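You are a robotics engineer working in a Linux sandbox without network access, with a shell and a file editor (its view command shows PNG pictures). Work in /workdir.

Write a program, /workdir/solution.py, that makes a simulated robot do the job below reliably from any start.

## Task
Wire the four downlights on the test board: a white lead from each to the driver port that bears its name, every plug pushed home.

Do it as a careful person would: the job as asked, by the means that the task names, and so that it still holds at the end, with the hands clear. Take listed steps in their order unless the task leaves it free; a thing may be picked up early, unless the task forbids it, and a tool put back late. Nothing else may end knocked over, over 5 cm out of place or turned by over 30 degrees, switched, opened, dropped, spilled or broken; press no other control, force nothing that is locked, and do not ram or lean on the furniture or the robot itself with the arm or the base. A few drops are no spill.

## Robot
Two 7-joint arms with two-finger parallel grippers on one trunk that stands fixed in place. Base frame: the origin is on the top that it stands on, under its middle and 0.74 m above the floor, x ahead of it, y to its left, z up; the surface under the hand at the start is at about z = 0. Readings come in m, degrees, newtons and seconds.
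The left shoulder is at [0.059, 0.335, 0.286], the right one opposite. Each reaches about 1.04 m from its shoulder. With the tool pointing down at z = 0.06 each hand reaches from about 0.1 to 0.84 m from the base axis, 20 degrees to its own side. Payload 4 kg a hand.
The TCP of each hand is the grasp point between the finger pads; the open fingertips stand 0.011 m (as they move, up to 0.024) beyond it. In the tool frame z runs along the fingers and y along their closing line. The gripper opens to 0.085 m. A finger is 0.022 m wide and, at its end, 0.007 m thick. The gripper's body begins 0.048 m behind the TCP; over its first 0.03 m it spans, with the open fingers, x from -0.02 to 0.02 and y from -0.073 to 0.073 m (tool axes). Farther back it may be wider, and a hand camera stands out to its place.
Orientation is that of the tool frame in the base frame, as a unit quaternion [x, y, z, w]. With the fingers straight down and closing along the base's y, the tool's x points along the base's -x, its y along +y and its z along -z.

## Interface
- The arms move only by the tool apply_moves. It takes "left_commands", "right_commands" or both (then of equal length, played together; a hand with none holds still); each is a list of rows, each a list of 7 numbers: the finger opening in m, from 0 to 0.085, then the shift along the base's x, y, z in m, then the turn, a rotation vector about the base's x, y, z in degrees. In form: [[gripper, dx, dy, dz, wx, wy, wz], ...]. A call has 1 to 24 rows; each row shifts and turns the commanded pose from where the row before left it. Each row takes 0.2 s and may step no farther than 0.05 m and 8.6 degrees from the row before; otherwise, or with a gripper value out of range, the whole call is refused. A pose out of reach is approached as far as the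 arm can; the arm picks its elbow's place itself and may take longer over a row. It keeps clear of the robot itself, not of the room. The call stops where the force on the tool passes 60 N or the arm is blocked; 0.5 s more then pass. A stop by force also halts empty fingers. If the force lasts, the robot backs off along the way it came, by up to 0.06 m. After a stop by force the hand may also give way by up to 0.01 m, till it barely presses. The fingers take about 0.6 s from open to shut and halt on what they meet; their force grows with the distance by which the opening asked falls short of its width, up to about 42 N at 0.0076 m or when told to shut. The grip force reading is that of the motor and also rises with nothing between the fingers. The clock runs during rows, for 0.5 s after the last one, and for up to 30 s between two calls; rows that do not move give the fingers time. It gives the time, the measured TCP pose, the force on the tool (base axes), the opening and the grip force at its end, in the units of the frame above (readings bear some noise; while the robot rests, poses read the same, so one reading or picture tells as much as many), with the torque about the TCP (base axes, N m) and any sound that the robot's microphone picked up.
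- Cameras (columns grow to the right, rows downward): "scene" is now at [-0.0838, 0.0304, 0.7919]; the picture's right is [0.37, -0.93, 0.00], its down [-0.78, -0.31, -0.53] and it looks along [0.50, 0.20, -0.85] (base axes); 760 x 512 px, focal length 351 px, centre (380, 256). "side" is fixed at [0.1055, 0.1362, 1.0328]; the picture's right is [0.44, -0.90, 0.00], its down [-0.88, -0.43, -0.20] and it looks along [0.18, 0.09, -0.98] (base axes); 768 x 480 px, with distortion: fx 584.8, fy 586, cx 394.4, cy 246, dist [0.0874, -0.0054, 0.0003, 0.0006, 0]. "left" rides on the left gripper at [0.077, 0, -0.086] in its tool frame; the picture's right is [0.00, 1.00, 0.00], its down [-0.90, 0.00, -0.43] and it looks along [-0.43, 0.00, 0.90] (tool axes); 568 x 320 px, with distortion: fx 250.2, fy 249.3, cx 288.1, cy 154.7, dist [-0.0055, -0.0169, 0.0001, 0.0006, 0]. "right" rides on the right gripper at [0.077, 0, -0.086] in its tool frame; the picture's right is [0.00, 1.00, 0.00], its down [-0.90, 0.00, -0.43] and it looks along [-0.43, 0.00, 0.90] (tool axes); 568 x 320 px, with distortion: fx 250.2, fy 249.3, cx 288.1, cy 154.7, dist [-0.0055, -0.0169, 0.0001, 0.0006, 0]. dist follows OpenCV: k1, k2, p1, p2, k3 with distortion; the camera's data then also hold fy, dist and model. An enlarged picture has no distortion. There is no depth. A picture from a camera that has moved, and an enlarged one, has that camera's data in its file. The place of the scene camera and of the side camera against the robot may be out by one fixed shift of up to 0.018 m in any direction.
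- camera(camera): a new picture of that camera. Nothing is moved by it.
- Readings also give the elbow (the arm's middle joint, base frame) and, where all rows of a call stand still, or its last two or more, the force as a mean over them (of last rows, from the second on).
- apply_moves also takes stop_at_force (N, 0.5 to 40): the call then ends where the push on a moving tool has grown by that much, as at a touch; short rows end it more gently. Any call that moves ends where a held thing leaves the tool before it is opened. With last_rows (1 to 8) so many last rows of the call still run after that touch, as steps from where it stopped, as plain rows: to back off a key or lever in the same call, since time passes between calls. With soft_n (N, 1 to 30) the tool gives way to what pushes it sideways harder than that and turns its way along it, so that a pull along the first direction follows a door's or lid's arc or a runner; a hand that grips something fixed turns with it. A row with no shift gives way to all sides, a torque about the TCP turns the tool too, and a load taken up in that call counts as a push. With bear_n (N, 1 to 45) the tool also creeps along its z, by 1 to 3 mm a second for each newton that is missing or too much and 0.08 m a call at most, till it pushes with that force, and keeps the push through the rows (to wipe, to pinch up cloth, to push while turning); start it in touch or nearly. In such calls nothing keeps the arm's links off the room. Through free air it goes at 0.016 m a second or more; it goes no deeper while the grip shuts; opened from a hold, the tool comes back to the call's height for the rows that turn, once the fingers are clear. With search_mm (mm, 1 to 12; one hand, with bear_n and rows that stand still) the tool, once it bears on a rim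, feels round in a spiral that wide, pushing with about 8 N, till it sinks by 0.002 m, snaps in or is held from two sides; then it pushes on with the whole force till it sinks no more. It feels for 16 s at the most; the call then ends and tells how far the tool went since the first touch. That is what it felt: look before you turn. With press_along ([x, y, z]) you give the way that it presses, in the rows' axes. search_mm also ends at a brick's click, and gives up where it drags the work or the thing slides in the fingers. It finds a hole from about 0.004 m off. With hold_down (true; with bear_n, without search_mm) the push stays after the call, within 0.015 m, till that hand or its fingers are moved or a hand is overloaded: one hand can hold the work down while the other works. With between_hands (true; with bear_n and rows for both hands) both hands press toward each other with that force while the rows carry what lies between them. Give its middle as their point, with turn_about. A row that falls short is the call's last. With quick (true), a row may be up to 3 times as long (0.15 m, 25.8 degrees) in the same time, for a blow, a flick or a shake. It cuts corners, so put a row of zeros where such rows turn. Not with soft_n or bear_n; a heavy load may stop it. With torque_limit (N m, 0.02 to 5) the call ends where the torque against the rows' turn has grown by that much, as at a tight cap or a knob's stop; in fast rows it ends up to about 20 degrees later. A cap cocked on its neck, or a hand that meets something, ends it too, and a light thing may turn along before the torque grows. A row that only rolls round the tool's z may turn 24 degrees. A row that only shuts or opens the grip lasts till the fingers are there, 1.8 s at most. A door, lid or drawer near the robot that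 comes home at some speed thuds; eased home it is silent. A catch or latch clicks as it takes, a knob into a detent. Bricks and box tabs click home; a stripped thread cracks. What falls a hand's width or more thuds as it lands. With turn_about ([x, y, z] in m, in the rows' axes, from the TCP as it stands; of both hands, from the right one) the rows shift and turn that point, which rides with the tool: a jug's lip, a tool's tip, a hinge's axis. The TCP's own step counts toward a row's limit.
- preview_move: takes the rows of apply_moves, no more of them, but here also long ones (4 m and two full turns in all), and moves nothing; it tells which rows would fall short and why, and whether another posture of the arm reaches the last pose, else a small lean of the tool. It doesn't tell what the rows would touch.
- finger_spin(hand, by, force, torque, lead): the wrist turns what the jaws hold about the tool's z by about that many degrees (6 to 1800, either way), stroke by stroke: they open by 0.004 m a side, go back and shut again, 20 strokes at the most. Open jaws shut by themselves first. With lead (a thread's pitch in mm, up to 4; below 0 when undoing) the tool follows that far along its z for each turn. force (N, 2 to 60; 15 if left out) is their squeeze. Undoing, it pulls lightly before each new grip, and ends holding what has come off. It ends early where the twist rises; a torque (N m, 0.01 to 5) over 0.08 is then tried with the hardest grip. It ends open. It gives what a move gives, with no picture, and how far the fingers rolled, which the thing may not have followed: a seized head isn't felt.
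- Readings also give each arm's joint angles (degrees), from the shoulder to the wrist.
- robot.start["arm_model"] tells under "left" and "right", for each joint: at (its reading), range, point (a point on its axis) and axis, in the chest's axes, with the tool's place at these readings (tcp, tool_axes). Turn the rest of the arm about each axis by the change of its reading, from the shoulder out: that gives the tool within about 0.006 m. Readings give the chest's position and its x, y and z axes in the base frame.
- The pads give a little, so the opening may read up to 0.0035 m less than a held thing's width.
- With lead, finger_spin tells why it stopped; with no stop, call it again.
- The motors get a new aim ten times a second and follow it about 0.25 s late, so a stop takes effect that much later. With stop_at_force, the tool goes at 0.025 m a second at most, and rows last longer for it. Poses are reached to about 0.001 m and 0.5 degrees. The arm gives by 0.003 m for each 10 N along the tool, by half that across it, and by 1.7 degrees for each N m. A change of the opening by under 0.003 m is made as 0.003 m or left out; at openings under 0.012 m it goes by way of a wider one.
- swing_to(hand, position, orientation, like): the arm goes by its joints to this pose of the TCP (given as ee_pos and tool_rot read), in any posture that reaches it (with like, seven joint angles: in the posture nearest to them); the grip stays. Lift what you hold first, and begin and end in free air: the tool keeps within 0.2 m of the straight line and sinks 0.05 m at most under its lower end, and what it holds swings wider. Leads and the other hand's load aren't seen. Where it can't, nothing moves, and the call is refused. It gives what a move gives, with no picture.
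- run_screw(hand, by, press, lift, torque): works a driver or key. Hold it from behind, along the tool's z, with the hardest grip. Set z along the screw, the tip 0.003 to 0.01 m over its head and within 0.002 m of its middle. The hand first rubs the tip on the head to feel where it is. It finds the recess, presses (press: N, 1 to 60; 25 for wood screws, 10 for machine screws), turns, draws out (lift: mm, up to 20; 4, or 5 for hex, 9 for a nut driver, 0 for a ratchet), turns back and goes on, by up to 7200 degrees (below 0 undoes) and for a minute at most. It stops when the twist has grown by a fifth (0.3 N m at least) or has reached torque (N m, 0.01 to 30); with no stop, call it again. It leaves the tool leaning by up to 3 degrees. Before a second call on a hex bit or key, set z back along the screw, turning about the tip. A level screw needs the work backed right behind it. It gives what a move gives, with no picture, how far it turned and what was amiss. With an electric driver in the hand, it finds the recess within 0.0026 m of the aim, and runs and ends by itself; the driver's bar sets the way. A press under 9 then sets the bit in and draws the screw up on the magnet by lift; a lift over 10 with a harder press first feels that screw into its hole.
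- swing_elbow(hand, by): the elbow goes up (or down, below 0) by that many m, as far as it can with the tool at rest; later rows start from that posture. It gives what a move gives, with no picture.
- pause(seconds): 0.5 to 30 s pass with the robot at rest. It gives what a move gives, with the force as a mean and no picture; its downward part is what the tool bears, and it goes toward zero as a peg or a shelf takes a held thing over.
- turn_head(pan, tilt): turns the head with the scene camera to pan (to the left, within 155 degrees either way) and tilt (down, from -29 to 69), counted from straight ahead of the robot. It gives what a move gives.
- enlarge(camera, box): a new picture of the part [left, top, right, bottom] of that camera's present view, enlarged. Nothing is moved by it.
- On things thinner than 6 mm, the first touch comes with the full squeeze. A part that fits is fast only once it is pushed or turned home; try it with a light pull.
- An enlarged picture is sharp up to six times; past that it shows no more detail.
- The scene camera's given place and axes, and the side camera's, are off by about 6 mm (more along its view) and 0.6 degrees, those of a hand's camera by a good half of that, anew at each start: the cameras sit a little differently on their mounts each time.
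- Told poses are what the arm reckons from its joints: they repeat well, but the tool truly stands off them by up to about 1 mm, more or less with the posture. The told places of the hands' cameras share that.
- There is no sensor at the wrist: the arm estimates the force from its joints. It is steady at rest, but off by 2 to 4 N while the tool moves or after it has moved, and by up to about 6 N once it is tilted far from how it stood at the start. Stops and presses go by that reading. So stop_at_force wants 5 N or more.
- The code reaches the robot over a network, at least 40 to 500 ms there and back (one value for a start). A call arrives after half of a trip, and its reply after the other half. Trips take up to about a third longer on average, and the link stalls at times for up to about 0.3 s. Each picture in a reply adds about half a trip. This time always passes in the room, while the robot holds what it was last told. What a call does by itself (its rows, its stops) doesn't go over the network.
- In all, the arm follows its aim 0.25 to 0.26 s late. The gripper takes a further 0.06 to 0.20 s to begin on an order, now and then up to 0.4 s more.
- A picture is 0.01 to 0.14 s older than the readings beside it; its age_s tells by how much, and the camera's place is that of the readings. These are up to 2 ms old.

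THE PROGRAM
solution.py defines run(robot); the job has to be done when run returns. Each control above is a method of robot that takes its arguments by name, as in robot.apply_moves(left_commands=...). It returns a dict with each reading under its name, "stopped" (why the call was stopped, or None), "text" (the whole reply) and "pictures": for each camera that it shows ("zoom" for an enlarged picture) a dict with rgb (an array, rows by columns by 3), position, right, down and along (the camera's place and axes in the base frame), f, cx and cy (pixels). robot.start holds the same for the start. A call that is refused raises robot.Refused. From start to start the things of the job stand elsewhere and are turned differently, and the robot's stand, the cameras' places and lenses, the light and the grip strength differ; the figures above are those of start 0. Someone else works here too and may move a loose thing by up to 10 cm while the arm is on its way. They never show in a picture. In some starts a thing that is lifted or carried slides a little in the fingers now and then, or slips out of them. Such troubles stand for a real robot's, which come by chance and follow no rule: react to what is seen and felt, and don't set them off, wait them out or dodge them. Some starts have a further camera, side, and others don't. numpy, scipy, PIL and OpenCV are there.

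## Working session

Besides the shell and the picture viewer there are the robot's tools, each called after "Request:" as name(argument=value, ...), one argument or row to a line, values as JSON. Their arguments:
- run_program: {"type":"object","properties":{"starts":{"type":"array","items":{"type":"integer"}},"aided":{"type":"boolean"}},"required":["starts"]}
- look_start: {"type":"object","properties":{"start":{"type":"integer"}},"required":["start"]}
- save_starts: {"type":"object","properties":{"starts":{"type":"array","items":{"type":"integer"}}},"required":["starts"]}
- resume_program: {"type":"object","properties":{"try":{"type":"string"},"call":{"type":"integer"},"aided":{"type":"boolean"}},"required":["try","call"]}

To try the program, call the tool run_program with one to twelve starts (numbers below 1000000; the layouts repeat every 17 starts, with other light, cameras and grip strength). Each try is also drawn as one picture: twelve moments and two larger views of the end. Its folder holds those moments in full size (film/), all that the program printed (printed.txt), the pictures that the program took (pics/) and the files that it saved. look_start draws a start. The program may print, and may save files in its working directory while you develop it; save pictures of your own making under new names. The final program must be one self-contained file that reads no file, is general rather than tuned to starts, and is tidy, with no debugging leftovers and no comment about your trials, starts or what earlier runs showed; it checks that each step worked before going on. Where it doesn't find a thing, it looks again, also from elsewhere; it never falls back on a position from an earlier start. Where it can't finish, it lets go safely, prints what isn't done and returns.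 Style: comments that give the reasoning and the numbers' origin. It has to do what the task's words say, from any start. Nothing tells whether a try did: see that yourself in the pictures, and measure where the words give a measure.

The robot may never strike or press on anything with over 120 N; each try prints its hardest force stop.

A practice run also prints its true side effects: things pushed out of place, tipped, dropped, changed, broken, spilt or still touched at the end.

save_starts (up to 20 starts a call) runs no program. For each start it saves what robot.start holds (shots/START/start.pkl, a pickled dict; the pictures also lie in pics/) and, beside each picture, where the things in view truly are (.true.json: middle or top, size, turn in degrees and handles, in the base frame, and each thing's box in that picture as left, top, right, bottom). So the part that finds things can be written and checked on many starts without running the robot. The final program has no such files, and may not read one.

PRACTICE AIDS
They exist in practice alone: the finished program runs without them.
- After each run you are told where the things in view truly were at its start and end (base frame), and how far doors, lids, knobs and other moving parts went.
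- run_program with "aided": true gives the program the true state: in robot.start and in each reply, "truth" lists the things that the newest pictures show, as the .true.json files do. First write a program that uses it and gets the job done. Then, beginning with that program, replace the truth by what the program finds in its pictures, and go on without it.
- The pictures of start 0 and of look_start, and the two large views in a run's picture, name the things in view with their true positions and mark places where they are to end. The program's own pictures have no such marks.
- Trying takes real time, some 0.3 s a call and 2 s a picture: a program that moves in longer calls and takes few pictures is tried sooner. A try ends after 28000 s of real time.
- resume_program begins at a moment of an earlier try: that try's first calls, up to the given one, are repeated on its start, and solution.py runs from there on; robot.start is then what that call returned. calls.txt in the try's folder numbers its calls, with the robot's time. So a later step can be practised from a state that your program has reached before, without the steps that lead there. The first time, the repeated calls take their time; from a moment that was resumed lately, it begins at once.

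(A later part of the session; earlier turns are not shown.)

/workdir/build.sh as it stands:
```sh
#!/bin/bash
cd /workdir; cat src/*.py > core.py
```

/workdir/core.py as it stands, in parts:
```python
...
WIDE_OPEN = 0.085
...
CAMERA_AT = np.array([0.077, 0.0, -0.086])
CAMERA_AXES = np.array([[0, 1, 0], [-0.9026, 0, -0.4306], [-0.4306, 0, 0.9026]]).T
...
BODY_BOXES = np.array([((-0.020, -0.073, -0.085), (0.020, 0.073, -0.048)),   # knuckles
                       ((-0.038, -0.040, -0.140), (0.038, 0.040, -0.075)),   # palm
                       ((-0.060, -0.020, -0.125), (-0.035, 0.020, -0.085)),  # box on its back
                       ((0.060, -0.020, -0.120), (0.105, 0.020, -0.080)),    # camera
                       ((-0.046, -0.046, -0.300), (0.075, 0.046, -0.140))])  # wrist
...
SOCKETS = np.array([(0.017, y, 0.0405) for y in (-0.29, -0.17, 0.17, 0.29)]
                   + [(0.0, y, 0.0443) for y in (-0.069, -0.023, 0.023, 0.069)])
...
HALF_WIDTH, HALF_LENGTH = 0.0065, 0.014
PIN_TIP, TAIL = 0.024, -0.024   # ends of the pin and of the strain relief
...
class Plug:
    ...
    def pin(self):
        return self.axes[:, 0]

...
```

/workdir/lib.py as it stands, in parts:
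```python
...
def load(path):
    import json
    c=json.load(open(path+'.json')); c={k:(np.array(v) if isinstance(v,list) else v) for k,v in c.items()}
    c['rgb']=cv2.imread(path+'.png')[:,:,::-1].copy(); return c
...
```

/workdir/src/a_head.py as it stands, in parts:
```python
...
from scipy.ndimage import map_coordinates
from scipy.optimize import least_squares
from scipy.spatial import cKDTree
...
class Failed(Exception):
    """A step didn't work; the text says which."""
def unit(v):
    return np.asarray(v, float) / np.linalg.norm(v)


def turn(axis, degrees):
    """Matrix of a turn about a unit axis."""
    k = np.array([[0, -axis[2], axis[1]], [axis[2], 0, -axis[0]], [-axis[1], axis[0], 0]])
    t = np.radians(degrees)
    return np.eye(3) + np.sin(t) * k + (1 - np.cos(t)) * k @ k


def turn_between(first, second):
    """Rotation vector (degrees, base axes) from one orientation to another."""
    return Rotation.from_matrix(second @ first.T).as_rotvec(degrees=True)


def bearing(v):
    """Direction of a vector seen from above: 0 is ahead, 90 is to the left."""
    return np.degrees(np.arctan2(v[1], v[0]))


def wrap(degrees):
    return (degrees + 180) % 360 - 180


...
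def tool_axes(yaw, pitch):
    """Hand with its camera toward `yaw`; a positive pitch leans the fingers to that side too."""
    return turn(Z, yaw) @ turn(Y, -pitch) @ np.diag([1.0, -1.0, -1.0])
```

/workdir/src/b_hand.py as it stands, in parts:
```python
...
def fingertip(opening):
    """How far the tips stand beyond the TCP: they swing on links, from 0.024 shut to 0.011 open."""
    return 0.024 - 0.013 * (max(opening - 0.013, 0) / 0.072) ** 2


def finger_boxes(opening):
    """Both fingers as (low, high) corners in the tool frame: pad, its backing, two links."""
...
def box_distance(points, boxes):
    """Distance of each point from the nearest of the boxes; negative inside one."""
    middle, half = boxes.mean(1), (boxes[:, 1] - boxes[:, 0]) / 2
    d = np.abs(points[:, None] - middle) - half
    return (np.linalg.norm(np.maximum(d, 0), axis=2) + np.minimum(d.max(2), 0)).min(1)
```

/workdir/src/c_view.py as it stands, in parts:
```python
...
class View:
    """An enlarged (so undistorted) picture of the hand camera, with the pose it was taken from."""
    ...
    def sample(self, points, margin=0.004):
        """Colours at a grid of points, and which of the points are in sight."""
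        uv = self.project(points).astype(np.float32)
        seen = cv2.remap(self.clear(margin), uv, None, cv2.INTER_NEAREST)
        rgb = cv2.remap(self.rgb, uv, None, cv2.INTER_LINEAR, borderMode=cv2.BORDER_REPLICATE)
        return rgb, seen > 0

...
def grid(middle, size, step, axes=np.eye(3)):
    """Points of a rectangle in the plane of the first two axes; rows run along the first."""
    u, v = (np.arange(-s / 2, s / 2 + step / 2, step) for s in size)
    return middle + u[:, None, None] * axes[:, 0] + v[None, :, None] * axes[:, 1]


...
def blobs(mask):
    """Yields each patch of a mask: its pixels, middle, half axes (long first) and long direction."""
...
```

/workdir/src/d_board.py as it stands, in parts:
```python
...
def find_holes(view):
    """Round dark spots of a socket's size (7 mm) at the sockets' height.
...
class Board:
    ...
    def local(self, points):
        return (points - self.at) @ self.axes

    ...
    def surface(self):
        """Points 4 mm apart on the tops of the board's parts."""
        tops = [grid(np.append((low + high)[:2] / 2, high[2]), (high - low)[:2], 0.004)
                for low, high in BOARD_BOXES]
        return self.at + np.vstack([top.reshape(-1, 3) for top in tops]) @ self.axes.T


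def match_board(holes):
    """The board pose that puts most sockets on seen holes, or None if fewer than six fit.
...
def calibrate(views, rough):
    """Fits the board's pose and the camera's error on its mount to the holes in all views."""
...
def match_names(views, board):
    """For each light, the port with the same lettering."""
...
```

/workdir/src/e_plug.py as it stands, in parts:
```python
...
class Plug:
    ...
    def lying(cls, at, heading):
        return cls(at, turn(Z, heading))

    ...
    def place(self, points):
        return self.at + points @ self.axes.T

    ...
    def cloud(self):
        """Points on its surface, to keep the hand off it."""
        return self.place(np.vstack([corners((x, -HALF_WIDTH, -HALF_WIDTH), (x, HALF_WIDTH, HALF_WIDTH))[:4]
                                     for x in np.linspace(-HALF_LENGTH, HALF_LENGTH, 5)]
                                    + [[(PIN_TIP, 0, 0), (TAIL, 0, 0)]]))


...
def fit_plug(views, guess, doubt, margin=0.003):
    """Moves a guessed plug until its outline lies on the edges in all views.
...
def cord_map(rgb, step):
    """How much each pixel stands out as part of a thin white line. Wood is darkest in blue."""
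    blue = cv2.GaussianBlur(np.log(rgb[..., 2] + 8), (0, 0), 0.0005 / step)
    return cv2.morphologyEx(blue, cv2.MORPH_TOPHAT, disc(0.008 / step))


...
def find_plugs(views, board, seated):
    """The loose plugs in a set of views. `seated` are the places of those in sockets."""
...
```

```bash
cd /workdir; python3 - <<'E'
import pickle,numpy as np
from scipy.spatial.transform import Rotation as R
np.set_printoptions(precision=4,suppress=True,linewidth=200)
for s in range(0,17,2):
    d=pickle.load(open(f'shots/{s}/start.pkl','rb')); c=d['pictures']['left']
    T=R.from_quat(d['left_tool_rot']).as_matrix()
    print(s,T.T@(c['position']-d['left_ee_pos']),T.T@c['along'],T.T@c['right'],c['f'],c['cx'],c['cy'],c['dist'][:2])
E
cat > src/f_arm.py <<'E'
# ---------------------------------------------------------------------------------- the arm

class Kinematics:
    """The left arm's joints, to tell beforehand which poses it takes with room to spare."""

    def __init__(self, start):
        model = start["arm_model"]["left"]
        chest, axes = np.array(start["chest position"]), np.array(start["chest axes"]).T
        self.rest, self.limits = np.array(model["at"]), np.array(model["range"])
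        self.points = chest + np.array(model["point"]) @ axes.T
        self.directions = np.array([unit(axes @ a) for a in model["axis"]])
        self.tcp, self.tool = chest + axes @ model["tcp"], axes @ np.array(model["tool_axes"]).T
        self.shoulder = self.points[1]
        self.hand_length = np.linalg.norm(self.tcp - self.points[5])

    def forward(self, joints):
        rot, shift, points, directions = np.eye(3), np.zeros(3), [], []
        for point, direction, angle in zip(self.points, self.directions, joints - self.rest):
            points.append(rot @ point + shift)
            directions.append(rot @ direction)
            rot = rot @ turn(direction, angle)
            shift = points[-1] - rot @ point
        return rot @ self.tcp + shift, rot @ self.tool, np.array(points), np.array(directions)

    def within_span(self, at, axes):
        """The elbow's limits put the wrist 0.24 to 0.73 from the shoulder; stay inside that."""
        return 0.262 < np.linalg.norm(at - self.hand_length * axes[:, 2] - self.shoulder) < 0.70

    def solve(self, at, axes, seed=None):
        """Joint angles for a pose, elbow up and clear of the limits, or None."""
        if not self.within_span(at, axes):
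            return None
        toward = bearing(at - self.hand_length * axes[:, 2] - self.shoulder)
        if seed is None:
            seed = [-toward, 30, 0, 115, 0, 35, np.clip(wrap(toward - bearing(axes[:, 0])), -150, 150)]
        joints, (low, high) = np.array(seed, float), self.limits.T
        for _ in range(60):
            p, rot, points, directions = self.forward(joints)
            error = np.r_[at - p, 0.3 * np.radians(turn_between(rot, axes))]
            jacobian = np.vstack([np.cross(directions, p - points).T, 0.3 * directions.T])
            inverse = jacobian.T @ np.linalg.inv(jacobian @ jacobian.T + 1e-4 * np.eye(6))
            # The seventh freedom is used to move joints off the last 25 degrees of their range.
            ease = np.maximum(low + 25 - joints, 0) - np.maximum(joints - high + 25, 0)
            ease[3] = 0
            change = np.degrees(inverse @ error) + 0.5 * (ease - inverse @ jacobian @ ease)
            if np.linalg.norm(error) < 5e-4 and np.abs(change).max() < 0.5:
                break
            joints = np.clip(joints + change * min(1, 15 / np.abs(change).max()), low + 3, high - 3)
        return joints if np.linalg.norm(error) < 0.002 and points[3, 2] > 0.3 else None


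class Arm:
    """The left arm: moves to poses, keeps the last readings, and takes pictures."""

    def __init__(self, robot):
        self.robot, self.reading = robot, robot.start
        self.kinematics = Kinematics(robot.start)
        self.lens = robot.start["pictures"]["left"]
        self.mount_error = np.zeros(6)
        self.asked_opening = WIDE_OPEN
        self.aim = self.pose

    @property
    def pose(self):
        return (np.array(self.reading["left_ee_pos"]),
                Rotation.from_quat(self.reading["left_tool_rot"]).as_matrix())

    @property
    def opening(self):
        return self.reading["left_opening"]

    def play(self, steps, **options):
        """Runs rows of shifts and turns. Tells whether they all ran and the hand got there."""
        for first in range(0, len(steps), 24):
            part = np.array(steps[first:first + 24], float)
            self.reading = self.robot.apply_moves(
                left_commands=[[self.asked_opening, *row] for row in part.tolist()], **options)
            at, axes = self.aim
            for row in part:
                at, axes = at + row[:3], Rotation.from_rotvec(row[3:], degrees=True).as_matrix() @ axes
            # Rows count from the pose aimed at, which a stop sets back to the measured one.
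            arrived = (not self.reading["stopped"] and np.linalg.norm(at - self.pose[0]) < 0.008
                       and np.linalg.norm(turn_between(axes, self.pose[1])) < 4)
            self.aim = (at, axes) if arrived else self.pose
            if not arrived:
                return False
        return True

    def glide(self, *poses, pace=0.035, **options):
        """Goes straight from pose to pose, `pace` metres or 7 degrees a row, and settles."""
        steps, (at, axes) = [], self.aim
        for next_at, next_axes in poses:
            step = np.r_[next_at - at, turn_between(axes, next_axes)]
            count = int(max(np.linalg.norm(step[:3]) / pace, np.linalg.norm(step[3:]) / 7)) + 1
            steps += [step / count] * count
            at, axes = next_at, next_axes
        return self.play(steps + [np.zeros(6)], **options)

    def shift(self, by, **options):
        return self.glide((self.aim[0] + by, self.aim[1]), **options)

    def swing(self, at, axes, joints=None):
        """Goes through free air to a pose, in a posture of our own choice."""
        joints = self.kinematics.solve(at, axes) if joints is None else joints
        like = {} if joints is None else {"like": joints.tolist()}
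        try:
            self.reading = self.robot.swing_to(
                hand="left", position=at.tolist(),
                orientation=Rotation.from_matrix(axes).as_quat().tolist(), **like)
        except self.robot.Refused as refusal:
            raise Failed(f"the arm can't get there ({refusal})")
        self.aim = self.pose
        if np.linalg.norm(self.aim[0] - at) > 0.01:
            raise Failed("the arm was stopped on its way")

    def grip(self, opening):
        self.asked_opening = opening
        self.play([np.zeros(6)] * 2)

    def look(self, point, width):
        """An enlarged picture about a point, `width` metres wide there."""
        at, axes = self.pose
        x, y, depth = (point - at - axes @ CAMERA_AT) @ axes @ CAMERA_AXES
        size = np.array(self.lens["rgb"].shape[1::-1])
        half = size / 2 * np.clip(self.lens["f"] * width / depth / size[0], 1 / 6, 1)
        middle = np.array([self.lens["cx"], self.lens["cy"]]) + self.lens["f"] * np.array([x, y]) / depth
        middle = np.clip(middle, half, size - half)
        reply = self.robot.enlarge(camera="left", box=np.r_[middle - half, middle + half].tolist())
        return View(reply["pictures"]["zoom"], self.opening, self.mount_error)


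E
cat > src/g_plan.py <<'E'
# ---------------------------------------------------------------------------------- grasps

STRADDLE = 0.021     # opening round a plug: 4 mm to spare on each side
PLUGGING_TILT = 45   # of the fingers against the plug: shares the quarter turn evenly
TRAVEL_HEIGHT = 0.25


class Grasp:
    """A way to hold a plug by its two sides.

    tilt: how far the fingers lean toward the pin. camera: 1 on the pin's side, -1 on the cord's.
    lean: turn about the plug's axis; the square body turns with it when the fingers shut.
    forward, lift: the fingertips' middle along the plug, and their lowest edge over its underside.
    """

    def __init__(self, tilt, camera=1, lean=0, forward=0.001, lift=0.0005):
        self.tilt, self.camera, self.lean, self.forward, self.lift = tilt, camera, lean, forward, lift
        self.axes = tool_axes(90 - 90 * camera, camera * tilt)
        # The lowest edge of a finger (22 wide, 7 thick) lies this far under the tips' middle.
        drop = (0.011 * abs(np.sin(np.radians(tilt)))
                + (STRADDLE / 2 + 0.007) * abs(np.tan(np.radians(lean))))
        self.at = np.array([forward, 0, lift + drop - HALF_WIDTH]) - fingertip(0) * self.axes[:, 2]

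    def pose(self, plug, lean=None):
        """The tool's pose on that plug."""
        frame = (turn(Z, bearing(plug.pin)) @ turn(Y, -np.degrees(np.arcsin(plug.pin[2])))
                 @ turn(X, self.lean if lean is None else lean))
        return plug.at + frame @ self.at, frame @ self.axes

    def held(self):
        """The plug in the tool frame."""
        return Plug(-self.at @ self.axes, self.axes.T)


def clearance(at, axes, opening, obstacles):
    """Least room between the hand and the obstacles' points, there and on the way down to it."""
    boxes = np.vstack([finger_boxes(opening), BODY_BOXES])
    near = obstacles[np.linalg.norm(obstacles - at + 0.08 * axes[:, 2], axis=1) < 0.16]
    if not len(near):
        return 0.05
    return min(box_distance((near - at - rise * Z) @ axes, boxes).min() for rise in (0, 0.012, 0.03))


def cord_room(at, axes, cords):
    """Least room between other cords' points and the fingers with the space between them."""
    if not len(cords):
        return 0.05
    jaws = finger_boxes(STRADDLE)[:2]
    jaws[:, 0, 1] = -jaws[:, 1, 1]
    return box_distance((cords - at) @ axes, jaws).min()


def cords_in(view, middle, size):
    """Points along the tops of the cords that lie on the table there."""
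    step = 0.0007
    points = grid(np.append(middle[:2], 0.0035), size, step)
    rgb, seen = view.sample(points)
    mask = (cord_map(rgb, step) > 0.3) & seen
    lines = [pixels for pixels, _, (long, _), _ in blobs(mask) if long * step > 0.008]
    pixels = np.vstack(lines + [np.zeros((0, 2), int)])[::3]
    return points[pixels[:, 0], pixels[:, 1]]


def without_own_cord(cords, plug):
    x, y, _ = ((cords - plug.at) @ turn(Z, bearing(plug.pin))).T
    return cords[np.abs(y) > np.where(x > TAIL, HALF_WIDTH + 0.001, 0.004 + 0.3 * (TAIL - x))]


E
cat > src/h_job.py <<'E'
# ---------------------------------------------------------------------------------- the job

class Job:
    def __init__(self, robot):
        self.robot, self.arm = robot, Arm(robot)
        self.board = self.port_of = None
        self.seated = set()    # sockets with a plug in them
        self.loose = []        # the other plugs, as last seen
        self.cords = np.zeros((0, 3))

    # ------------------------------------------------------------------ looking

    def park_right_arm(self):
        """Back in front of its own shoulder, high over the table."""
        at = np.array(self.robot.start["right_ee_pos"])
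        way = np.array([0.40, -0.45, 0.35]) - at
        count = int(np.linalg.norm(way) / 0.04) + 1
        self.robot.apply_moves(right_commands=[[WIDE_OPEN, *(way / count).tolist(), 0, 0, 0]] * count)

    def view_from(self, at, axes, point, width):
        """A picture of a point from a pose high over the work, with the fingers out of the way."""
        arm = self.arm
        self.rise()
        arm.asked_opening = WIDE_OPEN
        if np.linalg.norm(turn_between(arm.aim[1], axes)) > 40 or not arm.glide((at, axes), pace=0.048):
            arm.swing(at, axes)
            arm.grip(WIDE_OPEN)
        return arm.look(point, width)

    def rise(self):
        if self.arm.aim[0][2] < TRAVEL_HEIGHT - 0.02:
            self.arm.shift((TRAVEL_HEIGHT - self.arm.aim[0][2]) * Z)

    def find_board(self):
        holes, rough = [], None
        # Sweep the left arm's part of the table; if need be, again from farther out.
        for x in (0.37, 0.47, 0.60):
            for y in (0.62, 0.44, 0.26, 0.08, -0.10):
                holes += find_holes(self.view_from(np.array([x, y, TRAVEL_HEIGHT]), tool_axes(0, -10),
                                                   np.array([x - 0.13, y, 0.04]), 0.4))
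            rough = match_board(holes)
            if rough:
                break
        else:
            raise Failed("the board is not in sight")
        # Views with the hand turned different ways tell the camera's place from the board's.
        views = []
        for y, yaw, pitch, distance in ((-0.23, 0, -15, 0.22), (0, -55, -5, 0.22), (0, 0, -30, 0.20),
                                        (0, 0, -5, 0.26), (0, 55, -5, 0.22), (0.23, 0, -15, 0.22)):
            point = rough.at + rough.axes @ [0.012, y, 0.043]
            axes = tool_axes(rough.yaw + yaw, pitch)
            at = point - distance * axes @ CAMERA_AXES @ unit([0, -0.15, 1]) - axes @ CAMERA_AT
            if not self.arm.glide((at, axes)):
                raise Failed("the arm can't reach a view of the board")
            views.append(self.arm.look(point, 0.24))
        self.board, self.arm.mount_error = calibrate(views, rough)
        self.port_of = match_names(views, self.board)
        self.board_surface = self.board.surface()

    def seated_plug(self, socket):
        return Plug(self.board.sockets[socket] + HALF_LENGTH * Z, turn(Y, 90))

    def survey(self):
        """Finds all loose plugs, and the cords on the table."""
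        board, expected, views = self.board, 8 - len(self.seated), []
        seated = [self.seated_plug(socket).at for socket in self.seated]
        # Stops are 0.16 apart and pictures 0.5 wide, so each place is in three of them.
        # The later sweeps look straight down on the board, and at the table from the side.
        for out, pitch, target, stagger in ((0.20, -5, 0.13, 0), (0.11, -5, 0.02, 0.08), (0.33, -25, 0.12, 0.04)):
            stops = np.arange(-0.40, 0.45, 0.16) + stagger
            if board.local(self.arm.aim[0])[1] > 0:
                stops = stops[::-1]
            for y in stops:
                views.append(self.view_from(board.at + board.axes @ [out, y, TRAVEL_HEIGHT + 0.02],
                                            tool_axes(board.yaw, pitch),
                                            board.at + board.axes @ [target, y, 0], 0.5))
            plugs = find_plugs(views, board, seated)
            if len(plugs) >= expected:
                break
        self.cords = np.vstack([cords_in(view, view.tool_at - 0.05 * X, (0.3, 0.17)) for view in views[:6]])
        self.loose = sorted(plugs, key=lambda plug: -plug.share)[:expected]
        if len(plugs) < expected:
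            raise Failed(f"only {len(plugs)} of {expected} loose plugs are in sight")

    def inspect(self, plug):
        """Two close views across the plug: its exact pose, and the other cords about it."""
        out = self.board.axes[:, 0]
        over = np.append(plug.at[:2], TRAVEL_HEIGHT)
        views = [self.view_from(over + 0.13 * out + 0.04 * Y, tool_axes(self.board.yaw, -15), plug.at, 0.13),
                 self.view_from(over - 0.04 * out, tool_axes(self.board.yaw, -5), plug.at, 0.13)]
        found, share = fit_plug(views, plug, np.array([0.003, 0.003, 0.003, 0.15, 0.15, 0.1]))
        if share < 0.45:
            raise Failed("the plug is no longer where it was")
        return found, without_own_cord(cords_in(views[1], found.at, (0.1, 0.1)), found), views

    # ------------------------------------------------------------------ planning

    def obstacles(self, but):
        """Points on the board, on the other plugs, and on the stiff cord over each seated plug."""
        clouds = [self.board_surface] + [plug.cloud() for plug in self.loose if plug is not but]
        for plug in map(self.seated_plug, self.seated):
            clouds += [plug.cloud(), plug.at + np.outer([0.03, 0.04, 0.05], Z)]
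        return np.vstack(clouds)

    def reachable(self, at, axes):
        """Joint angles over that pose, at travel height, from which the arm gets down to it."""
        kinematics = self.arm.kinematics
        joints = kinematics.solve(at, axes)
        for z in (at[2] + 0.07, TRAVEL_HEIGHT - 0.05):
            if joints is not None:
                joints = kinematics.solve(np.append(at[:2], z), axes, joints)
        return joints

    def plugging_grasp(self, plug, cords, obstacles):
        """The grasp from which that plug can be pushed home, or None if there is no room for it."""
        for tilt in (PLUGGING_TILT, PLUGGING_TILT - 5):
            grasp = Grasp(tilt)
            at, axes = grasp.pose(plug)
            if (abs(plug.pin[2]) < 0.25 and self.arm.kinematics.within_span(at, axes)
                    and cord_room(at, axes, cords) > 0.0005
                    and clearance(at, axes, STRADDLE, obstacles) > 0.002
                    and self.reachable(at, axes) is not None):
                return grasp
        return None

    def moving_grasps(self, plug, cords, obstacles):
        """Grasps that will do to move the plug, the firmest and roomiest first."""
        rated = []
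        for tilt, camera, lean, forward, lift in itertools.product(
                (0, 20, -20, 40, -40), (1, -1), (0, 8, -8, 16, -16), (0, 0.008, -0.008), (0.001, 0.005)):
            grasp = Grasp(tilt, camera, lean, forward, lift)
            at, axes = grasp.pose(plug)
            # At least 4 mm of the plug's side has to lie between the pads.
            bite = 2 * HALF_WIDTH - lift - 0.0175 * abs(np.tan(np.radians(lean)))
            if bite < 0.0045 or axes[2, 2] > -0.6 or not self.arm.kinematics.within_span(at, axes):
                continue
            cost = (abs(tilt) / 40 + abs(lean) / 8 + abs(forward) / 0.008 + lift / 0.003
                    + 3 * (cord_room(at, axes, cords) < 0.0005)
                    + abs(wrap(bearing(axes[:, 0]) - self.board.yaw)) / 60)
            rated.append((cost, len(rated), grasp))
        for _, _, grasp in sorted(rated):
            pose = grasp.pose(plug)
            if clearance(*pose, STRADDLE, obstacles) > 0.001 and self.reachable(*pose) is not None:
                yield grasp

    def clear_spot(self, plug, wish, side, anchor, obstacles):
        """Where to lay the plug, near `wish` and pointing to `side`, so that it can be plugged in."""
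        board = self.board
        others = without_own_cord(self.cords, plug)
        tree = cKDTree(np.vstack([others, obstacles[len(self.board_surface):], [[9, 9, 9]]])[:, :2])
        spots = []
        for x in np.arange(0.10, self.table[0] + 0.001, 0.01):
            for y in np.arange(self.table[1], self.table[2], 0.01):
                at = board.at + board.axes @ [x, y, HALF_WIDTH]
                if anchor is not None and np.linalg.norm((at - anchor)[:2]) > 0.39:
                    continue
                spot = Plug.lying(at, board.yaw + 90 * side)
                room = tree.query(spot.place(np.outer([-0.03, -0.015, 0, 0.02], X))[:, :2])[0].min()
                cost = np.linalg.norm((at - wish)[:2]) + 15 * max(0.024 - room, 0)
                spots.append((cost, len(spots), spot))
        for _, _, spot in sorted(spots):
            # Plugs roll and turn a little when let go, so a neighbouring pose must do as well.
            worse = Plug.lying(spot.at - 0.008 * board.axes[:, 0], board.yaw + 84 * side)
            if all(self.plugging_grasp(p, np.zeros((0, 3)), obstacles) for p in (worse, spot)):
                return spot
        raise Failed("there is no clear spot for the plug")

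    # ------------------------------------------------------------------ handling

    def pick(self, plug, grasp, views):
        """Takes hold of the plug. Gives its pose in the tool frame."""
        arm = self.arm
        at, axes = grasp.pose(plug)
        self.rise()
        arm.swing(np.append(at[:2], TRAVEL_HEIGHT - 0.05), axes, self.reachable(at, axes))
        arm.asked_opening = 0.034
        if not arm.glide((at + 0.035 * Z, axes)):
            raise Failed("the hand was stopped over the plug")
        # A last look, between the fingers: it may have been moved meanwhile.
        seen, share = fit_plug([arm.look(plug.at, 0.08)], plug,
                               np.array([0.002, 0.002, 0.0003, 0.01, 0.01, 0.05]))
        if share < 0.45:
            raise Failed("the plug is no longer where it was")
        at, axes = grasp.pose(seen)
        arm.asked_opening = STRADDLE
        arm.glide((at + 0.018 * Z, axes))
        if not arm.glide((at, axes), pace=0.005, stop_at_force=15) and arm.pose[0][2] > at[2] + 0.003:
            raise Failed("the fingers came down on something")
        arm.grip(0.0)
        if not self.holding():
            raise Failed(f"the fingers shut to {arm.opening:.4f}, not to the plug's width")
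        return grasp.held()

    def holding(self):
        return 0.0105 < self.arm.opening < 0.0148

    def let_go(self):
        self.arm.grip(STRADDLE + 0.004)
        self.arm.shift(0.04 * Z, pace=0.015)
        self.rise()

    def move_plug(self, plug, wish, side, anchor=None):
        """Lays the plug in a clear spot near `wish`. Gives that spot."""
        arm, obstacles = self.arm, self.obstacles(plug)
        spot = self.clear_spot(plug, wish, side, anchor, obstacles)
        plug, cords, views = self.inspect(plug)
        for grasp in itertools.islice(self.moving_grasps(plug, cords, obstacles), 30):
            at, axes = grasp.pose(spot, lean=0)
            if clearance(at, axes, STRADDLE, obstacles) > 0.001 and self.reachable(at, axes) is not None:
                break
        else:
            raise Failed("there is no room to take the plug")
        self.pick(plug, grasp, views)
        # Just over the other plugs, or over the seated ones if it starts on the board.
        rise = 0.10 - plug.at[2] if self.board.local(plug.at)[0] < 0.055 else 0.022
        start, start_axes = arm.aim
        arm.glide((start + rise * Z, start_axes), (np.append(at[:2], start[2] + rise), axes), pace=0.02)
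        if self.holding():
            arm.glide((at + 0.012 * Z, axes), pace=0.02)
            arm.glide((at + 0.0005 * Z, axes), pace=0.005, stop_at_force=10)
        self.let_go()
        return spot

    def in_hand(self, held):
        """Looks at the plug between the fingers. Gives its pose in the tool frame."""
        at, axes = self.arm.pose
        view = self.arm.look(at + axes @ held.at, 0.1)
        guess = Plug(view.tool_at + view.tool_axes @ held.at, view.tool_axes @ held.axes)
        seen, share = fit_plug([view], guess, np.array([0.003, 0.0007, 0.001, 0.005, 0.03, 0.01]), 0.0007)
        return Plug((seen.at - view.tool_at) @ view.tool_axes, view.tool_axes.T @ seen.axes), share

    def plug_in(self, held, socket):
        """Carries the held plug to a socket and pushes it home."""
        arm, board = self.arm, self.board
        hole = board.sockets[socket]
        start, start_axes = arm.aim
        yaw = bearing(start_axes[:, 1]) + 90
        tilt = np.degrees(np.arcsin(held.pin[2]))
        axes = tool_axes(board.yaw, tilt - 90)
        at = hole - axes @ held.place(PIN_TIP * X)
        lifted = np.append(start[:2], 0.11)
        front = np.append((at + 0.10 * board.axes[:, 0])[:2], 0.15)
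        if not arm.glide((start + 0.03 * Z, start_axes), (lifted + 0.02 * X, tool_axes(yaw, -5)),
                         (front, axes), (at + 0.05 * Z, axes), (at + 0.012 * Z, axes), pace=0.03):
            raise Failed("the hand was stopped on the way to the socket")
        if not self.holding():
            raise Failed("the plug slipped out of the fingers")
        held, share = self.in_hand(held)
        at = hole - axes @ held.place(PIN_TIP * X)
        arm.glide((at + 0.003 * Z, axes), pace=0.005)
        arm.play([np.zeros(6)] * 5, bear_n=45, search_mm=5, press_along=[0, 0, -1])
        snapped = "snap" in arm.reading["text"]
        arm.grip(STRADDLE + 0.004)
        arm.shift(-0.05 * axes[:, 2], pace=0.015)
        self.rise()
        if not snapped:
            raise Failed("the plug didn't snap home")
        self.seated.add(socket)

    # ------------------------------------------------------------------ the leads

    def resurvey(self, expected=()):
        """Surveys again. Gives, for each plug known before, the plug that it is now.

        `expected` maps plugs that were moved on purpose to where they should be.
        """
        before, expected = self.loose, dict(expected)
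        self.survey()
        places = np.array([expected.get(plug, plug).at for plug in before])
        gap = np.linalg.norm(places[:, None] - np.array([plug.at for plug in self.loose]), axis=2)
        # Most plugs stay put, so one long way is likelier than several short ones.
        rows, columns = linear_sum_assignment(np.sqrt(gap + 0.002))
        return {before[i]: self.loose[j] for i, j in zip(rows, columns)}

    def side_of(self, plug):
        return 1 if self.board.local(plug.at)[1] + 0.1 * plug.pin @ self.board.axes[:, 1] > 0 else -1

    def find_lead(self):
        """Pulls a plug and sees which other follows. Gives the two, in order along the board."""
        board = self.board
        for attempt in range(6):
            plug = min((p for p in self.loose if self.side_of(p) < 0), key=lambda p: board.local(p.at)[0])
            wish = plug.at - 0.07 * board.axes[:, 1]
            spot = self.move_plug(plug, wish, -1)
            now = self.resurvey({plug: spot})
            moved = sorted(((np.linalg.norm(now[p].at - p.at), k, now[p]) for k, p in enumerate(now) if p is not plug), reverse=True)
            if moved[0][0] > 0.015 and (len(moved) < 2 or moved[1][0] < 0.3 * moved[0][0]):
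                return now[plug], moved[0][2]
        raise Failed("no lead can be told from the others")

    def wire(self, light):
        ends = list(self.find_lead())
        sockets = sorted((light, self.port_of[light]), key=lambda k: SOCKETS[k, 1])
        anchor = None
        for k in ((0, 1) if sockets[0] == light else (1, 0)):
            for attempt in range(5):
                plug = ends[k]
                found, cords, views = self.inspect(plug)
                grasp = self.plugging_grasp(found, cords, self.obstacles(plug))
                expected = {}
                try:
                    if grasp:
                        self.plug_in(self.pick(found, grasp, views), sockets[k])
                        self.loose.remove(plug)
                    else:
                        expected = {plug: self.move_plug(plug, plug.at, 2 * k - 1, anchor)}
                except Failed as failure:
                    print(failure)
                    self.let_go()
                if self.loose:
                    now = self.resurvey(expected)
                    ends = [now.get(end) for end in ends]
                if sockets[k] in self.seated:
                    break
            anchor = self.board.sockets[sockets[k]]

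    def run(self):
        self.park_right_arm()
        self.find_board()
        self.survey()
        x, y, _ = self.board.local(np.array([plug.at for plug in self.loose])).T
        self.table = (x.max(), min(y.min() - 0.06, -0.45), y.max())
        for light in (1, 2, 0, 3):
            self.wire(light)
        self.rise()


def run(robot):
    Job(robot).run()
E
sed -i 's/^from scipy.optimize import least_squares/from scipy.optimize import least_squares, linear_sum_assignment/' src/a_head.py
./build.sh
cat > dev.py <<'E'
"""debug wrapper"""
import sys,time,functools,pickle,traceback
sys.path.insert(0,'/workdir')
import numpy as np, core
np.set_printoptions(precision=4,suppress=True,linewidth=200)
LOG=open('log.txt','w',buffering=1)
def log(*a): print(*a,file=LOG)
def pl(p): return f'({p.at[0]:.4f} {p.at[1]:.4f} {p.at[2]:.4f} h{core.bearing(p.pin):.0f} p{np.degrees(np.arcsin(p.pin[2])):.1f} r{np.degrees(np.arcsin(p.axes[2,1])):.0f})'
def fmt(x):
    if isinstance(x,core.Plug): return pl(x)
    if isinstance(x,core.Grasp): return f'G(t{x.tilt} c{x.camera} l{x.lean} f{x.forward} u{x.lift})'
    if isinstance(x,core.View): return f'V{x.n}'
    if isinstance(x,np.ndarray): return str(x) if x.size<7 else f'a{x.shape}'
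    if isinstance(x,(list,tuple)): return '['+' '.join(map(fmt,x))+']' if len(x)<9 else f'list{len(x)}'
    if isinstance(x,dict): return f'dict{len(x)}'
    if isinstance(x,float): return f'{x:.4g}'
    return str(x)
class Spy:
    def __init__(s,r): s._r=r; s.start=r.start; s.Refused=r.Refused; s.n=0; s.truth=[]; s.clock=0
    def __getattr__(s,name):
        f=getattr(s._r,name)
        def call(**kw):
            s.n+=1
            r=f(**kw)
            if 'truth' in r: s.truth=[(t['centre'],t['tilt']) for t in r['truth'] if t['name']=='lead plug']
            if 'clock' in r:
                s.clock=r['clock']
                extra=[l for l in r['text'].split('\n') if not l.startswith(('left_','right_','chest','head','clock')) and 'joints allow' not in l]
                o={k:v for k,v in kw.items() if k not in('left_commands','right_commands','like','orientation','position','hand')}
                log('      #',s.n,r['clock'],name[:5],len(kw.get('left_commands',[])),o or '',r['left_ee_pos'],'F',r['left_contact_force'],'o',r['left_opening'],'q',[round(v) for v in r['left_joint angles']],*extra)
                if extra: log('    ! #',s.n,*extra)
            return r
        return call
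SPY=None; VIEWS=[]
_vi=core.View.__init__
def vi(self,picture,*a):
    _vi(self,picture,*a); self.n=SPY.n
    VIEWS.append((SPY.n,{k:v for k,v in picture.items() if k!='rgb'},a,SPY.truth,hash_of(picture['rgb'])))
def hash_of(rgb): return int(np.asarray(rgb,np.int64).sum())
core.View.__init__=vi
depth=[0]
def trace(cls,name):
    f=getattr(cls,name)
    @functools.wraps(f)
    def g(self,*a,**k):
        ind='  '*min(depth[0],2); n0=SPY.n
        big=name in('wire','find_lead','move_plug','plug_in','pick','seat')
        if big: log(ind+'>',name,fmt(a),'@',n0,SPY.clock)
        depth[0]+=1
        try: r=f(self,*a,**k)
        except core.Failed as e:
            log(ind+'FAILED',name,e,'@',SPY.n); raise
        finally: depth[0]-=1
        if not big or r is not None: log(ind+'<',name,fmt(r) if r is not None else '','@',n0,SPY.n)
        if name=='survey':
            log('     ',' '.join(pl(p)+f'{p.share:.2f}' for p in sorted(self.loose,key=lambda p:p.at[1])))
        if name in('survey','in_hand','inspect') and SPY.truth:
            if name=='survey':
                T=np.array([t[0] for t in SPY.truth]); log('      err',[round(1000*float(np.linalg.norm(T-p.at,axis=1).min()),1) for p in sorted(self.loose,key=lambda p:p.at[1])])
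            elif name=='in_hand':
                at,ax=self.arm.pose; c=at+ax@r[0].at; t=min(SPY.truth,key=lambda t:np.linalg.norm(t[0]-c)); log('      true-est',((t[0]-c)*1000).round(1),'true tilt',t[1],'est pin',ax@r[0].pin)
            else:
                c=r[0].at; t=min(SPY.truth,key=lambda t:np.linalg.norm(t[0]-c)); log('      true-est',((t[0]-c)*1000).round(1),'true tilt',t[1])
        if name=='find_board': log('  board',self.board.at,self.board.yaw,self.port_of,self.arm.mount_error)
        return r
    setattr(cls,name,g)
for n in ('find_board','survey','inspect','pick','move_plug','in_hand','plug_in','find_lead','wire','clear_spot','is_home','seat'):
    if hasattr(core.Job,n): trace(core.Job,n)
def run(robot,body=None):
    global SPY
    SPY=Spy(robot); t=time.time()
    try: (body or core.run)(SPY)
    except Exception:
        log(traceback.format_exc()); print(traceback.format_exc()[-300:])
    pickle.dump(VIEWS,open('views.pkl','wb'))
    log('real',round(time.time()-t),'calls',SPY.n)
E
cat > solution.py <<'E'
import sys; sys.path.insert(0,'/workdir')
import dev
def run(robot): dev.run(robot)
E
```

```text
0 [ 0.0771 -0.0011 -0.0864] [-0.4306  0.      0.9026] [0.0003 1.     0.0001] 250.2 288.1 154.7 [-0.0055 -0.0169]
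2 [ 0.0771 -0.0009 -0.0866] [-0.4307  0.0004  0.9024] [-0.0005  1.     -0.0007] 250.2 288.1 154.7 [-0.0055 -0.0169]
4 [ 0.0773  0.0006 -0.0865] [-0.4301  0.001   0.9028] [-0.0009  1.     -0.0015] 250.2 288.1 154.7 [-0.0055 -0.0169]
6 [ 0.0763 -0.0001 -0.0865] [-0.4321  0.0006  0.9018] [ 0.      1.     -0.0007] 250.2 288.1 154.7 [-0.0055 -0.0169]
8 [ 0.0768 -0.0001 -0.0864] [-0.4305  0.0012  0.9027] [-0.0014  1.     -0.002 ] 250.2 288.1 154.7 [-0.0055 -0.0169]
10 [ 0.0771 -0.0006 -0.0864] [-0.4317 -0.0015  0.9021] [-0.0014  1.      0.001 ] 250.2 288.1 154.7 [-0.0055 -0.0169]
12 [ 0.0773  0.0007 -0.0864] [-0.4292 -0.0003  0.9033] [0.0009 1.     0.0008] 250.2 288.1 154.7 [-0.0055 -0.0169]
14 [ 0.0766  0.0008 -0.0864] [-0.4306 -0.0017  0.9026] [-0.0001  1.      0.0018] 250.2 288.1 154.7 [-0.0055 -0.0169]
16 [ 0.0765 -0.0005 -0.0862] [-0.4312 -0.0018  0.9023] [-0.0007  1.      0.0017] 250.2 288.1 154.7 [-0.0055 -0.0169]
```

Request:
run_program(
  starts=[0],
  aided=true,
)

```text
start 0: the program ran to its end; ended at 396 s after 252 calls; force stops 0; side effects: none; picture: runs/006_start0/film.png
truly, at the start (base frame, m): light lead middle [0.401, 0.381, 0.003]; lead plug middle [0.439, 0.128, 0.007], turned 50.0 degrees; lead plug middle [0.362, 0.634, 0.007], turned 85.0 degrees; light lead middle [0.335, 0.174, 0.004]; lead plug middle [0.384, -0.076, 0.007], turned 23.0 degrees; lead plug middle [0.283, 0.424, 0.007], turned 103.0 degrees; light lead middle [0.296, 0.299, 0.004]; lead plug middle [0.285, 0.047, 0.007], turned 86.0 degrees; lead plug middle [0.334, 0.549, 0.007], turned 95.0 degrees; light lead middle [0.3, 0.292, 0.003]; lead plug middle [0.327, 0.044, 0.007], turned 73.0 degrees; lead plug middle [0.299, 0.545, 0.007],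 turned 110.0 degrees
truly, at the end (base frame, m): light lead middle [0.401, 0.381, 0.003]; lead plug middle [0.439, 0.128, 0.007], turned 50.0 degrees; lead plug middle [0.362, 0.634, 0.007], turned 85.0 degrees; light lead middle [0.317, 0.171, 0.004]; lead plug middle [0.384, -0.075, 0.007], turned 164.0 degrees; lead plug middle [0.282, 0.421, 0.007], turned 6.0 degrees; light lead middle [0.244, 0.235, 0.063]; lead plug middle [0.23, 0.09, 0.054], turned 179.0 degrees; lead plug middle [0.214, 0.329, 0.059], turned 0.0 degrees; light lead middle [0.309, 0.226, 0.003]; lead plug middle [0.321, -0.03, 0.007], turned 85.0 degrees; lead plug middle [0.3, 0.481, 0.007], turned 145.0 degrees; drain trap middle [0.305, -0.405, 0.029], turned 0.0 degrees
^^^^^^^^^^^^^^^^^^^^^^
  File "/workdir/core.py", line 743, in view_from
    arm.swing(at, axes)
    ~~~~~~~~~^^^^^^^^^^
  File "/workdir/core.py", line 629, in swing
    raise Failed(f"the arm can't get there ({refusal})")
core.Failed: the arm can't get there (it found no way there; nothing moved)
```

```bash
cd /workdir && ls && wc -l src/*.py && cat src/a_head.py src/b_hand.py src/c_view.py
```

```text
__pycache__
build.sh
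core.py
dev.py
lib.py
pics
runs
shots
solution.py
src
start0
tmp
   64 src/a_head.py
   38 src/b_hand.py
   81 src/c_view.py
  140 src/d_board.py
  195 src/e_plug.py
  131 src/f_arm.py
   68 src/g_plan.py
  329 src/h_job.py
 1046 total
"""Wire four downlights to the driver ports that bear their names.

The board stands before the left arm, so that arm does the work and the right one is parked.
  1. The hand camera finds the eight sockets, is calibrated on them, and reads the labels.
  2. One plug of a lead is pulled a few centimetres. The plug that follows is its other end;
     that tells the leads apart even where they cross or lie side by side.
  3. A plug lies flat and a socket faces up. So the plug is taken with the hand leaning 45 degrees
     one way, and pushed in with it leaning 45 degrees the other way. A plug that lies where the
     hand can't lean so is first moved to a clear spot.
  4. Each step is checked in a picture, and done again if it failed.

Lengths are in metres and angles in degrees. Sizes of the board and the plugs were measured in
enlarged pictures; those of the hand come from the robot's data and from pictures of it.
"""
import itertools

import cv2
import numpy as np
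from scipy.ndimage import map_coordinates
from scipy.optimize import least_squares, linear_sum_assignment
from scipy.spatial import cKDTree
from scipy.spatial.transform import Rotation

X, Y, Z = np.eye(3)


class Failed(Exception):
    """A step didn't work; the text says which."""


def unit(v):
    return np.asarray(v, float) / np.linalg.norm(v)


def turn(axis, degrees):
    """Matrix of a turn about a unit axis."""
    k = np.array([[0, -axis[2], axis[1]], [axis[2], 0, -axis[0]], [-axis[1], axis[0], 0]])
    t = np.radians(degrees)
    return np.eye(3) + np.sin(t) * k + (1 - np.cos(t)) * k @ k


def turn_between(first, second):
    """Rotation vector (degrees, base axes) from one orientation to another."""
    return Rotation.from_matrix(second @ first.T).as_rotvec(degrees=True)


def bearing(v):
    """Direction of a vector seen from above: 0 is ahead, 90 is to the left."""
    return np.degrees(np.arctan2(v[1], v[0]))


def wrap(degrees):
    return (degrees + 180) % 360 - 180


def corners(low, high):
    return np.array(list(itertools.product(*zip(low, high))))


def tool_axes(yaw, pitch):
    """Hand with its camera toward `yaw`; a positive pitch leans the fingers to that side too."""
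    return turn(Z, yaw) @ turn(Y, -pitch) @ np.diag([1.0, -1.0, -1.0])


# ---------------------------------------------------------------------------------- the hand

WIDE_OPEN = 0.085
# The hand camera in the tool frame: its place, and its right, down and along axes as columns.
CAMERA_AT = np.array([0.077, 0.0, -0.086])
CAMERA_AXES = np.array([[0, 1, 0], [-0.9026, 0, -0.4306], [-0.4306, 0, 0.9026]]).T


def fingertip(opening):
    """How far the tips stand beyond the TCP: they swing on links, from 0.024 shut to 0.011 open."""
    return 0.024 - 0.013 * (max(opening - 0.013, 0) / 0.072) ** 2


def finger_boxes(opening):
    """Both fingers as (low, high) corners in the tool frame: pad, its backing, two links."""
    w, tip = opening / 2, fingertip(opening)
    one = [((-0.011, w, tip - 0.038), (0.011, w + 0.007, tip)),
           ((-0.008, w, tip - 0.045), (0.008, w + 0.014, tip - 0.004)),
           ((-0.014, w, tip - 0.060), (0.014, w + 0.028, tip - 0.040)),
           ((-0.020, w, tip - 0.075), (0.020, min(w + 0.045, 0.075), tip - 0.055))]
    other = [((lo[0], -hi[1], lo[2]), (hi[0], -lo[1], hi[2])) for lo, hi in one]
    return np.array(one + other)


BODY_BOXES = np.array([((-0.020, -0.073, -0.085), (0.020, 0.073, -0.048)),   # knuckles
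                       ((-0.038, -0.040, -0.140), (0.038, 0.040, -0.075)),   # palm
                       ((-0.060, -0.020, -0.125), (-0.035, 0.020, -0.085)),  # box on its back
                       ((0.060, -0.020, -0.120), (0.105, 0.020, -0.080)),    # camera
                       ((-0.046, -0.046, -0.300), (0.075, 0.046, -0.140))])  # wrist


def box_distance(points, boxes):
    """Distance of each point from the nearest of the boxes; negative inside one."""
    middle, half = boxes.mean(1), (boxes[:, 1] - boxes[:, 0]) / 2
    d = np.abs(points[:, None] - middle) - half
    return (np.linalg.norm(np.maximum(d, 0), axis=2) + np.minimum(d.max(2), 0)).min(1)


# ---------------------------------------------------------------------------------- pictures

class View:
    """An enlarged (so undistorted) picture of the hand camera, with the pose it was taken from."""

    def __init__(self, picture, opening, mount_error):
        self.rgb = np.asarray(picture["rgb"], np.float32)
        self.size = np.array(self.rgb.shape[1::-1])
        self.f, self.centre = picture["f"], np.array([picture["cx"], picture["cy"]])
        self.told_at = np.array(picture["position"])
        self.told_axes = np.array([picture[k] for k in ("right", "down", "along")]).T
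        self.tool_axes = self.told_axes @ CAMERA_AXES.T
        self.tool_at = self.told_at - self.tool_axes @ CAMERA_AT
        self.opening = opening
        self.correct(mount_error)

    def correct(self, mount_error):
        """Applies the camera's shift and turn on its mount (camera axes; metres, radians)."""
        self.at = self.told_at + self.told_axes @ mount_error[:3]
        self.axes = self.told_axes @ Rotation.from_rotvec(mount_error[3:]).as_matrix()

    def project(self, points):
        v = (points - self.at) @ self.axes
        return self.centre + self.f * v[..., :2] / np.maximum(v[..., 2:], 1e-3)

    def ray(self, pixel):
        return unit(self.axes @ np.append((pixel - self.centre) / self.f, 1))

    def scale(self, point):
        """Pixels per metre at that point."""
        return self.f / max((point - self.at) @ self.axes[:, 2], 1e-3)

    def clear(self, margin):
        """Mask of the pixels that the fingers, grown by `margin`, don't cover."""
        mask = np.ones(self.rgb.shape[:2], np.uint8)
        for low, high in finger_boxes(self.opening):
            box = self.tool_at + corners(low - margin, high + margin) @ self.tool_axes.T
            cv2.fillConvexPoly(mask, cv2.convexHull(self.project(box).astype(np.int32)), 0)
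        return mask

    def sample(self, points, margin=0.004):
        """Colours at a grid of points, and which of the points are in sight."""
        uv = self.project(points).astype(np.float32)
        seen = cv2.remap(self.clear(margin), uv, None, cv2.INTER_NEAREST)
        rgb = cv2.remap(self.rgb, uv, None, cv2.INTER_LINEAR, borderMode=cv2.BORDER_REPLICATE)
        return rgb, seen > 0

    def shows(self, point, border):
        """Whether the point and all within `border` of it lie in the picture."""
        uv, r = self.project(point), border * self.scale(point)
        return bool((uv > r).all() and (uv < self.size - r).all())


def grid(middle, size, step, axes=np.eye(3)):
    """Points of a rectangle in the plane of the first two axes; rows run along the first."""
    u, v = (np.arange(-s / 2, s / 2 + step / 2, step) for s in size)
    return middle + u[:, None, None] * axes[:, 0] + v[None, :, None] * axes[:, 1]


def at_cell(points, row, column):
    """The point of a grid at a fractional row and column."""
    return (points[0, 0] + row * (points[1, 0] - points[0, 0])
            + column * (points[0, 1] - points[0, 0]))


def disc(pixels):
    size = int(pixels) // 2 * 2 + 1
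    return cv2.getStructuringElement(cv2.MORPH_ELLIPSE, (size, size))


def blobs(mask):
    """Yields each patch of a mask: its pixels, middle, half axes (long first) and long direction."""
    count, labels, stats, _ = cv2.connectedComponentsWithStats(mask.astype(np.uint8))
    for k in range(1, count):
        left, top, width, height, area = stats[k]
        if area >= 20:
            pixels = np.argwhere(labels[top:top + height, left:left + width] == k) + (top, left)
            spread, directions = np.linalg.eigh(np.cov(pixels.T))
            yield pixels, pixels.mean(0), 2 * np.sqrt(spread[::-1] + 1e-6), directions[:, 1]
```

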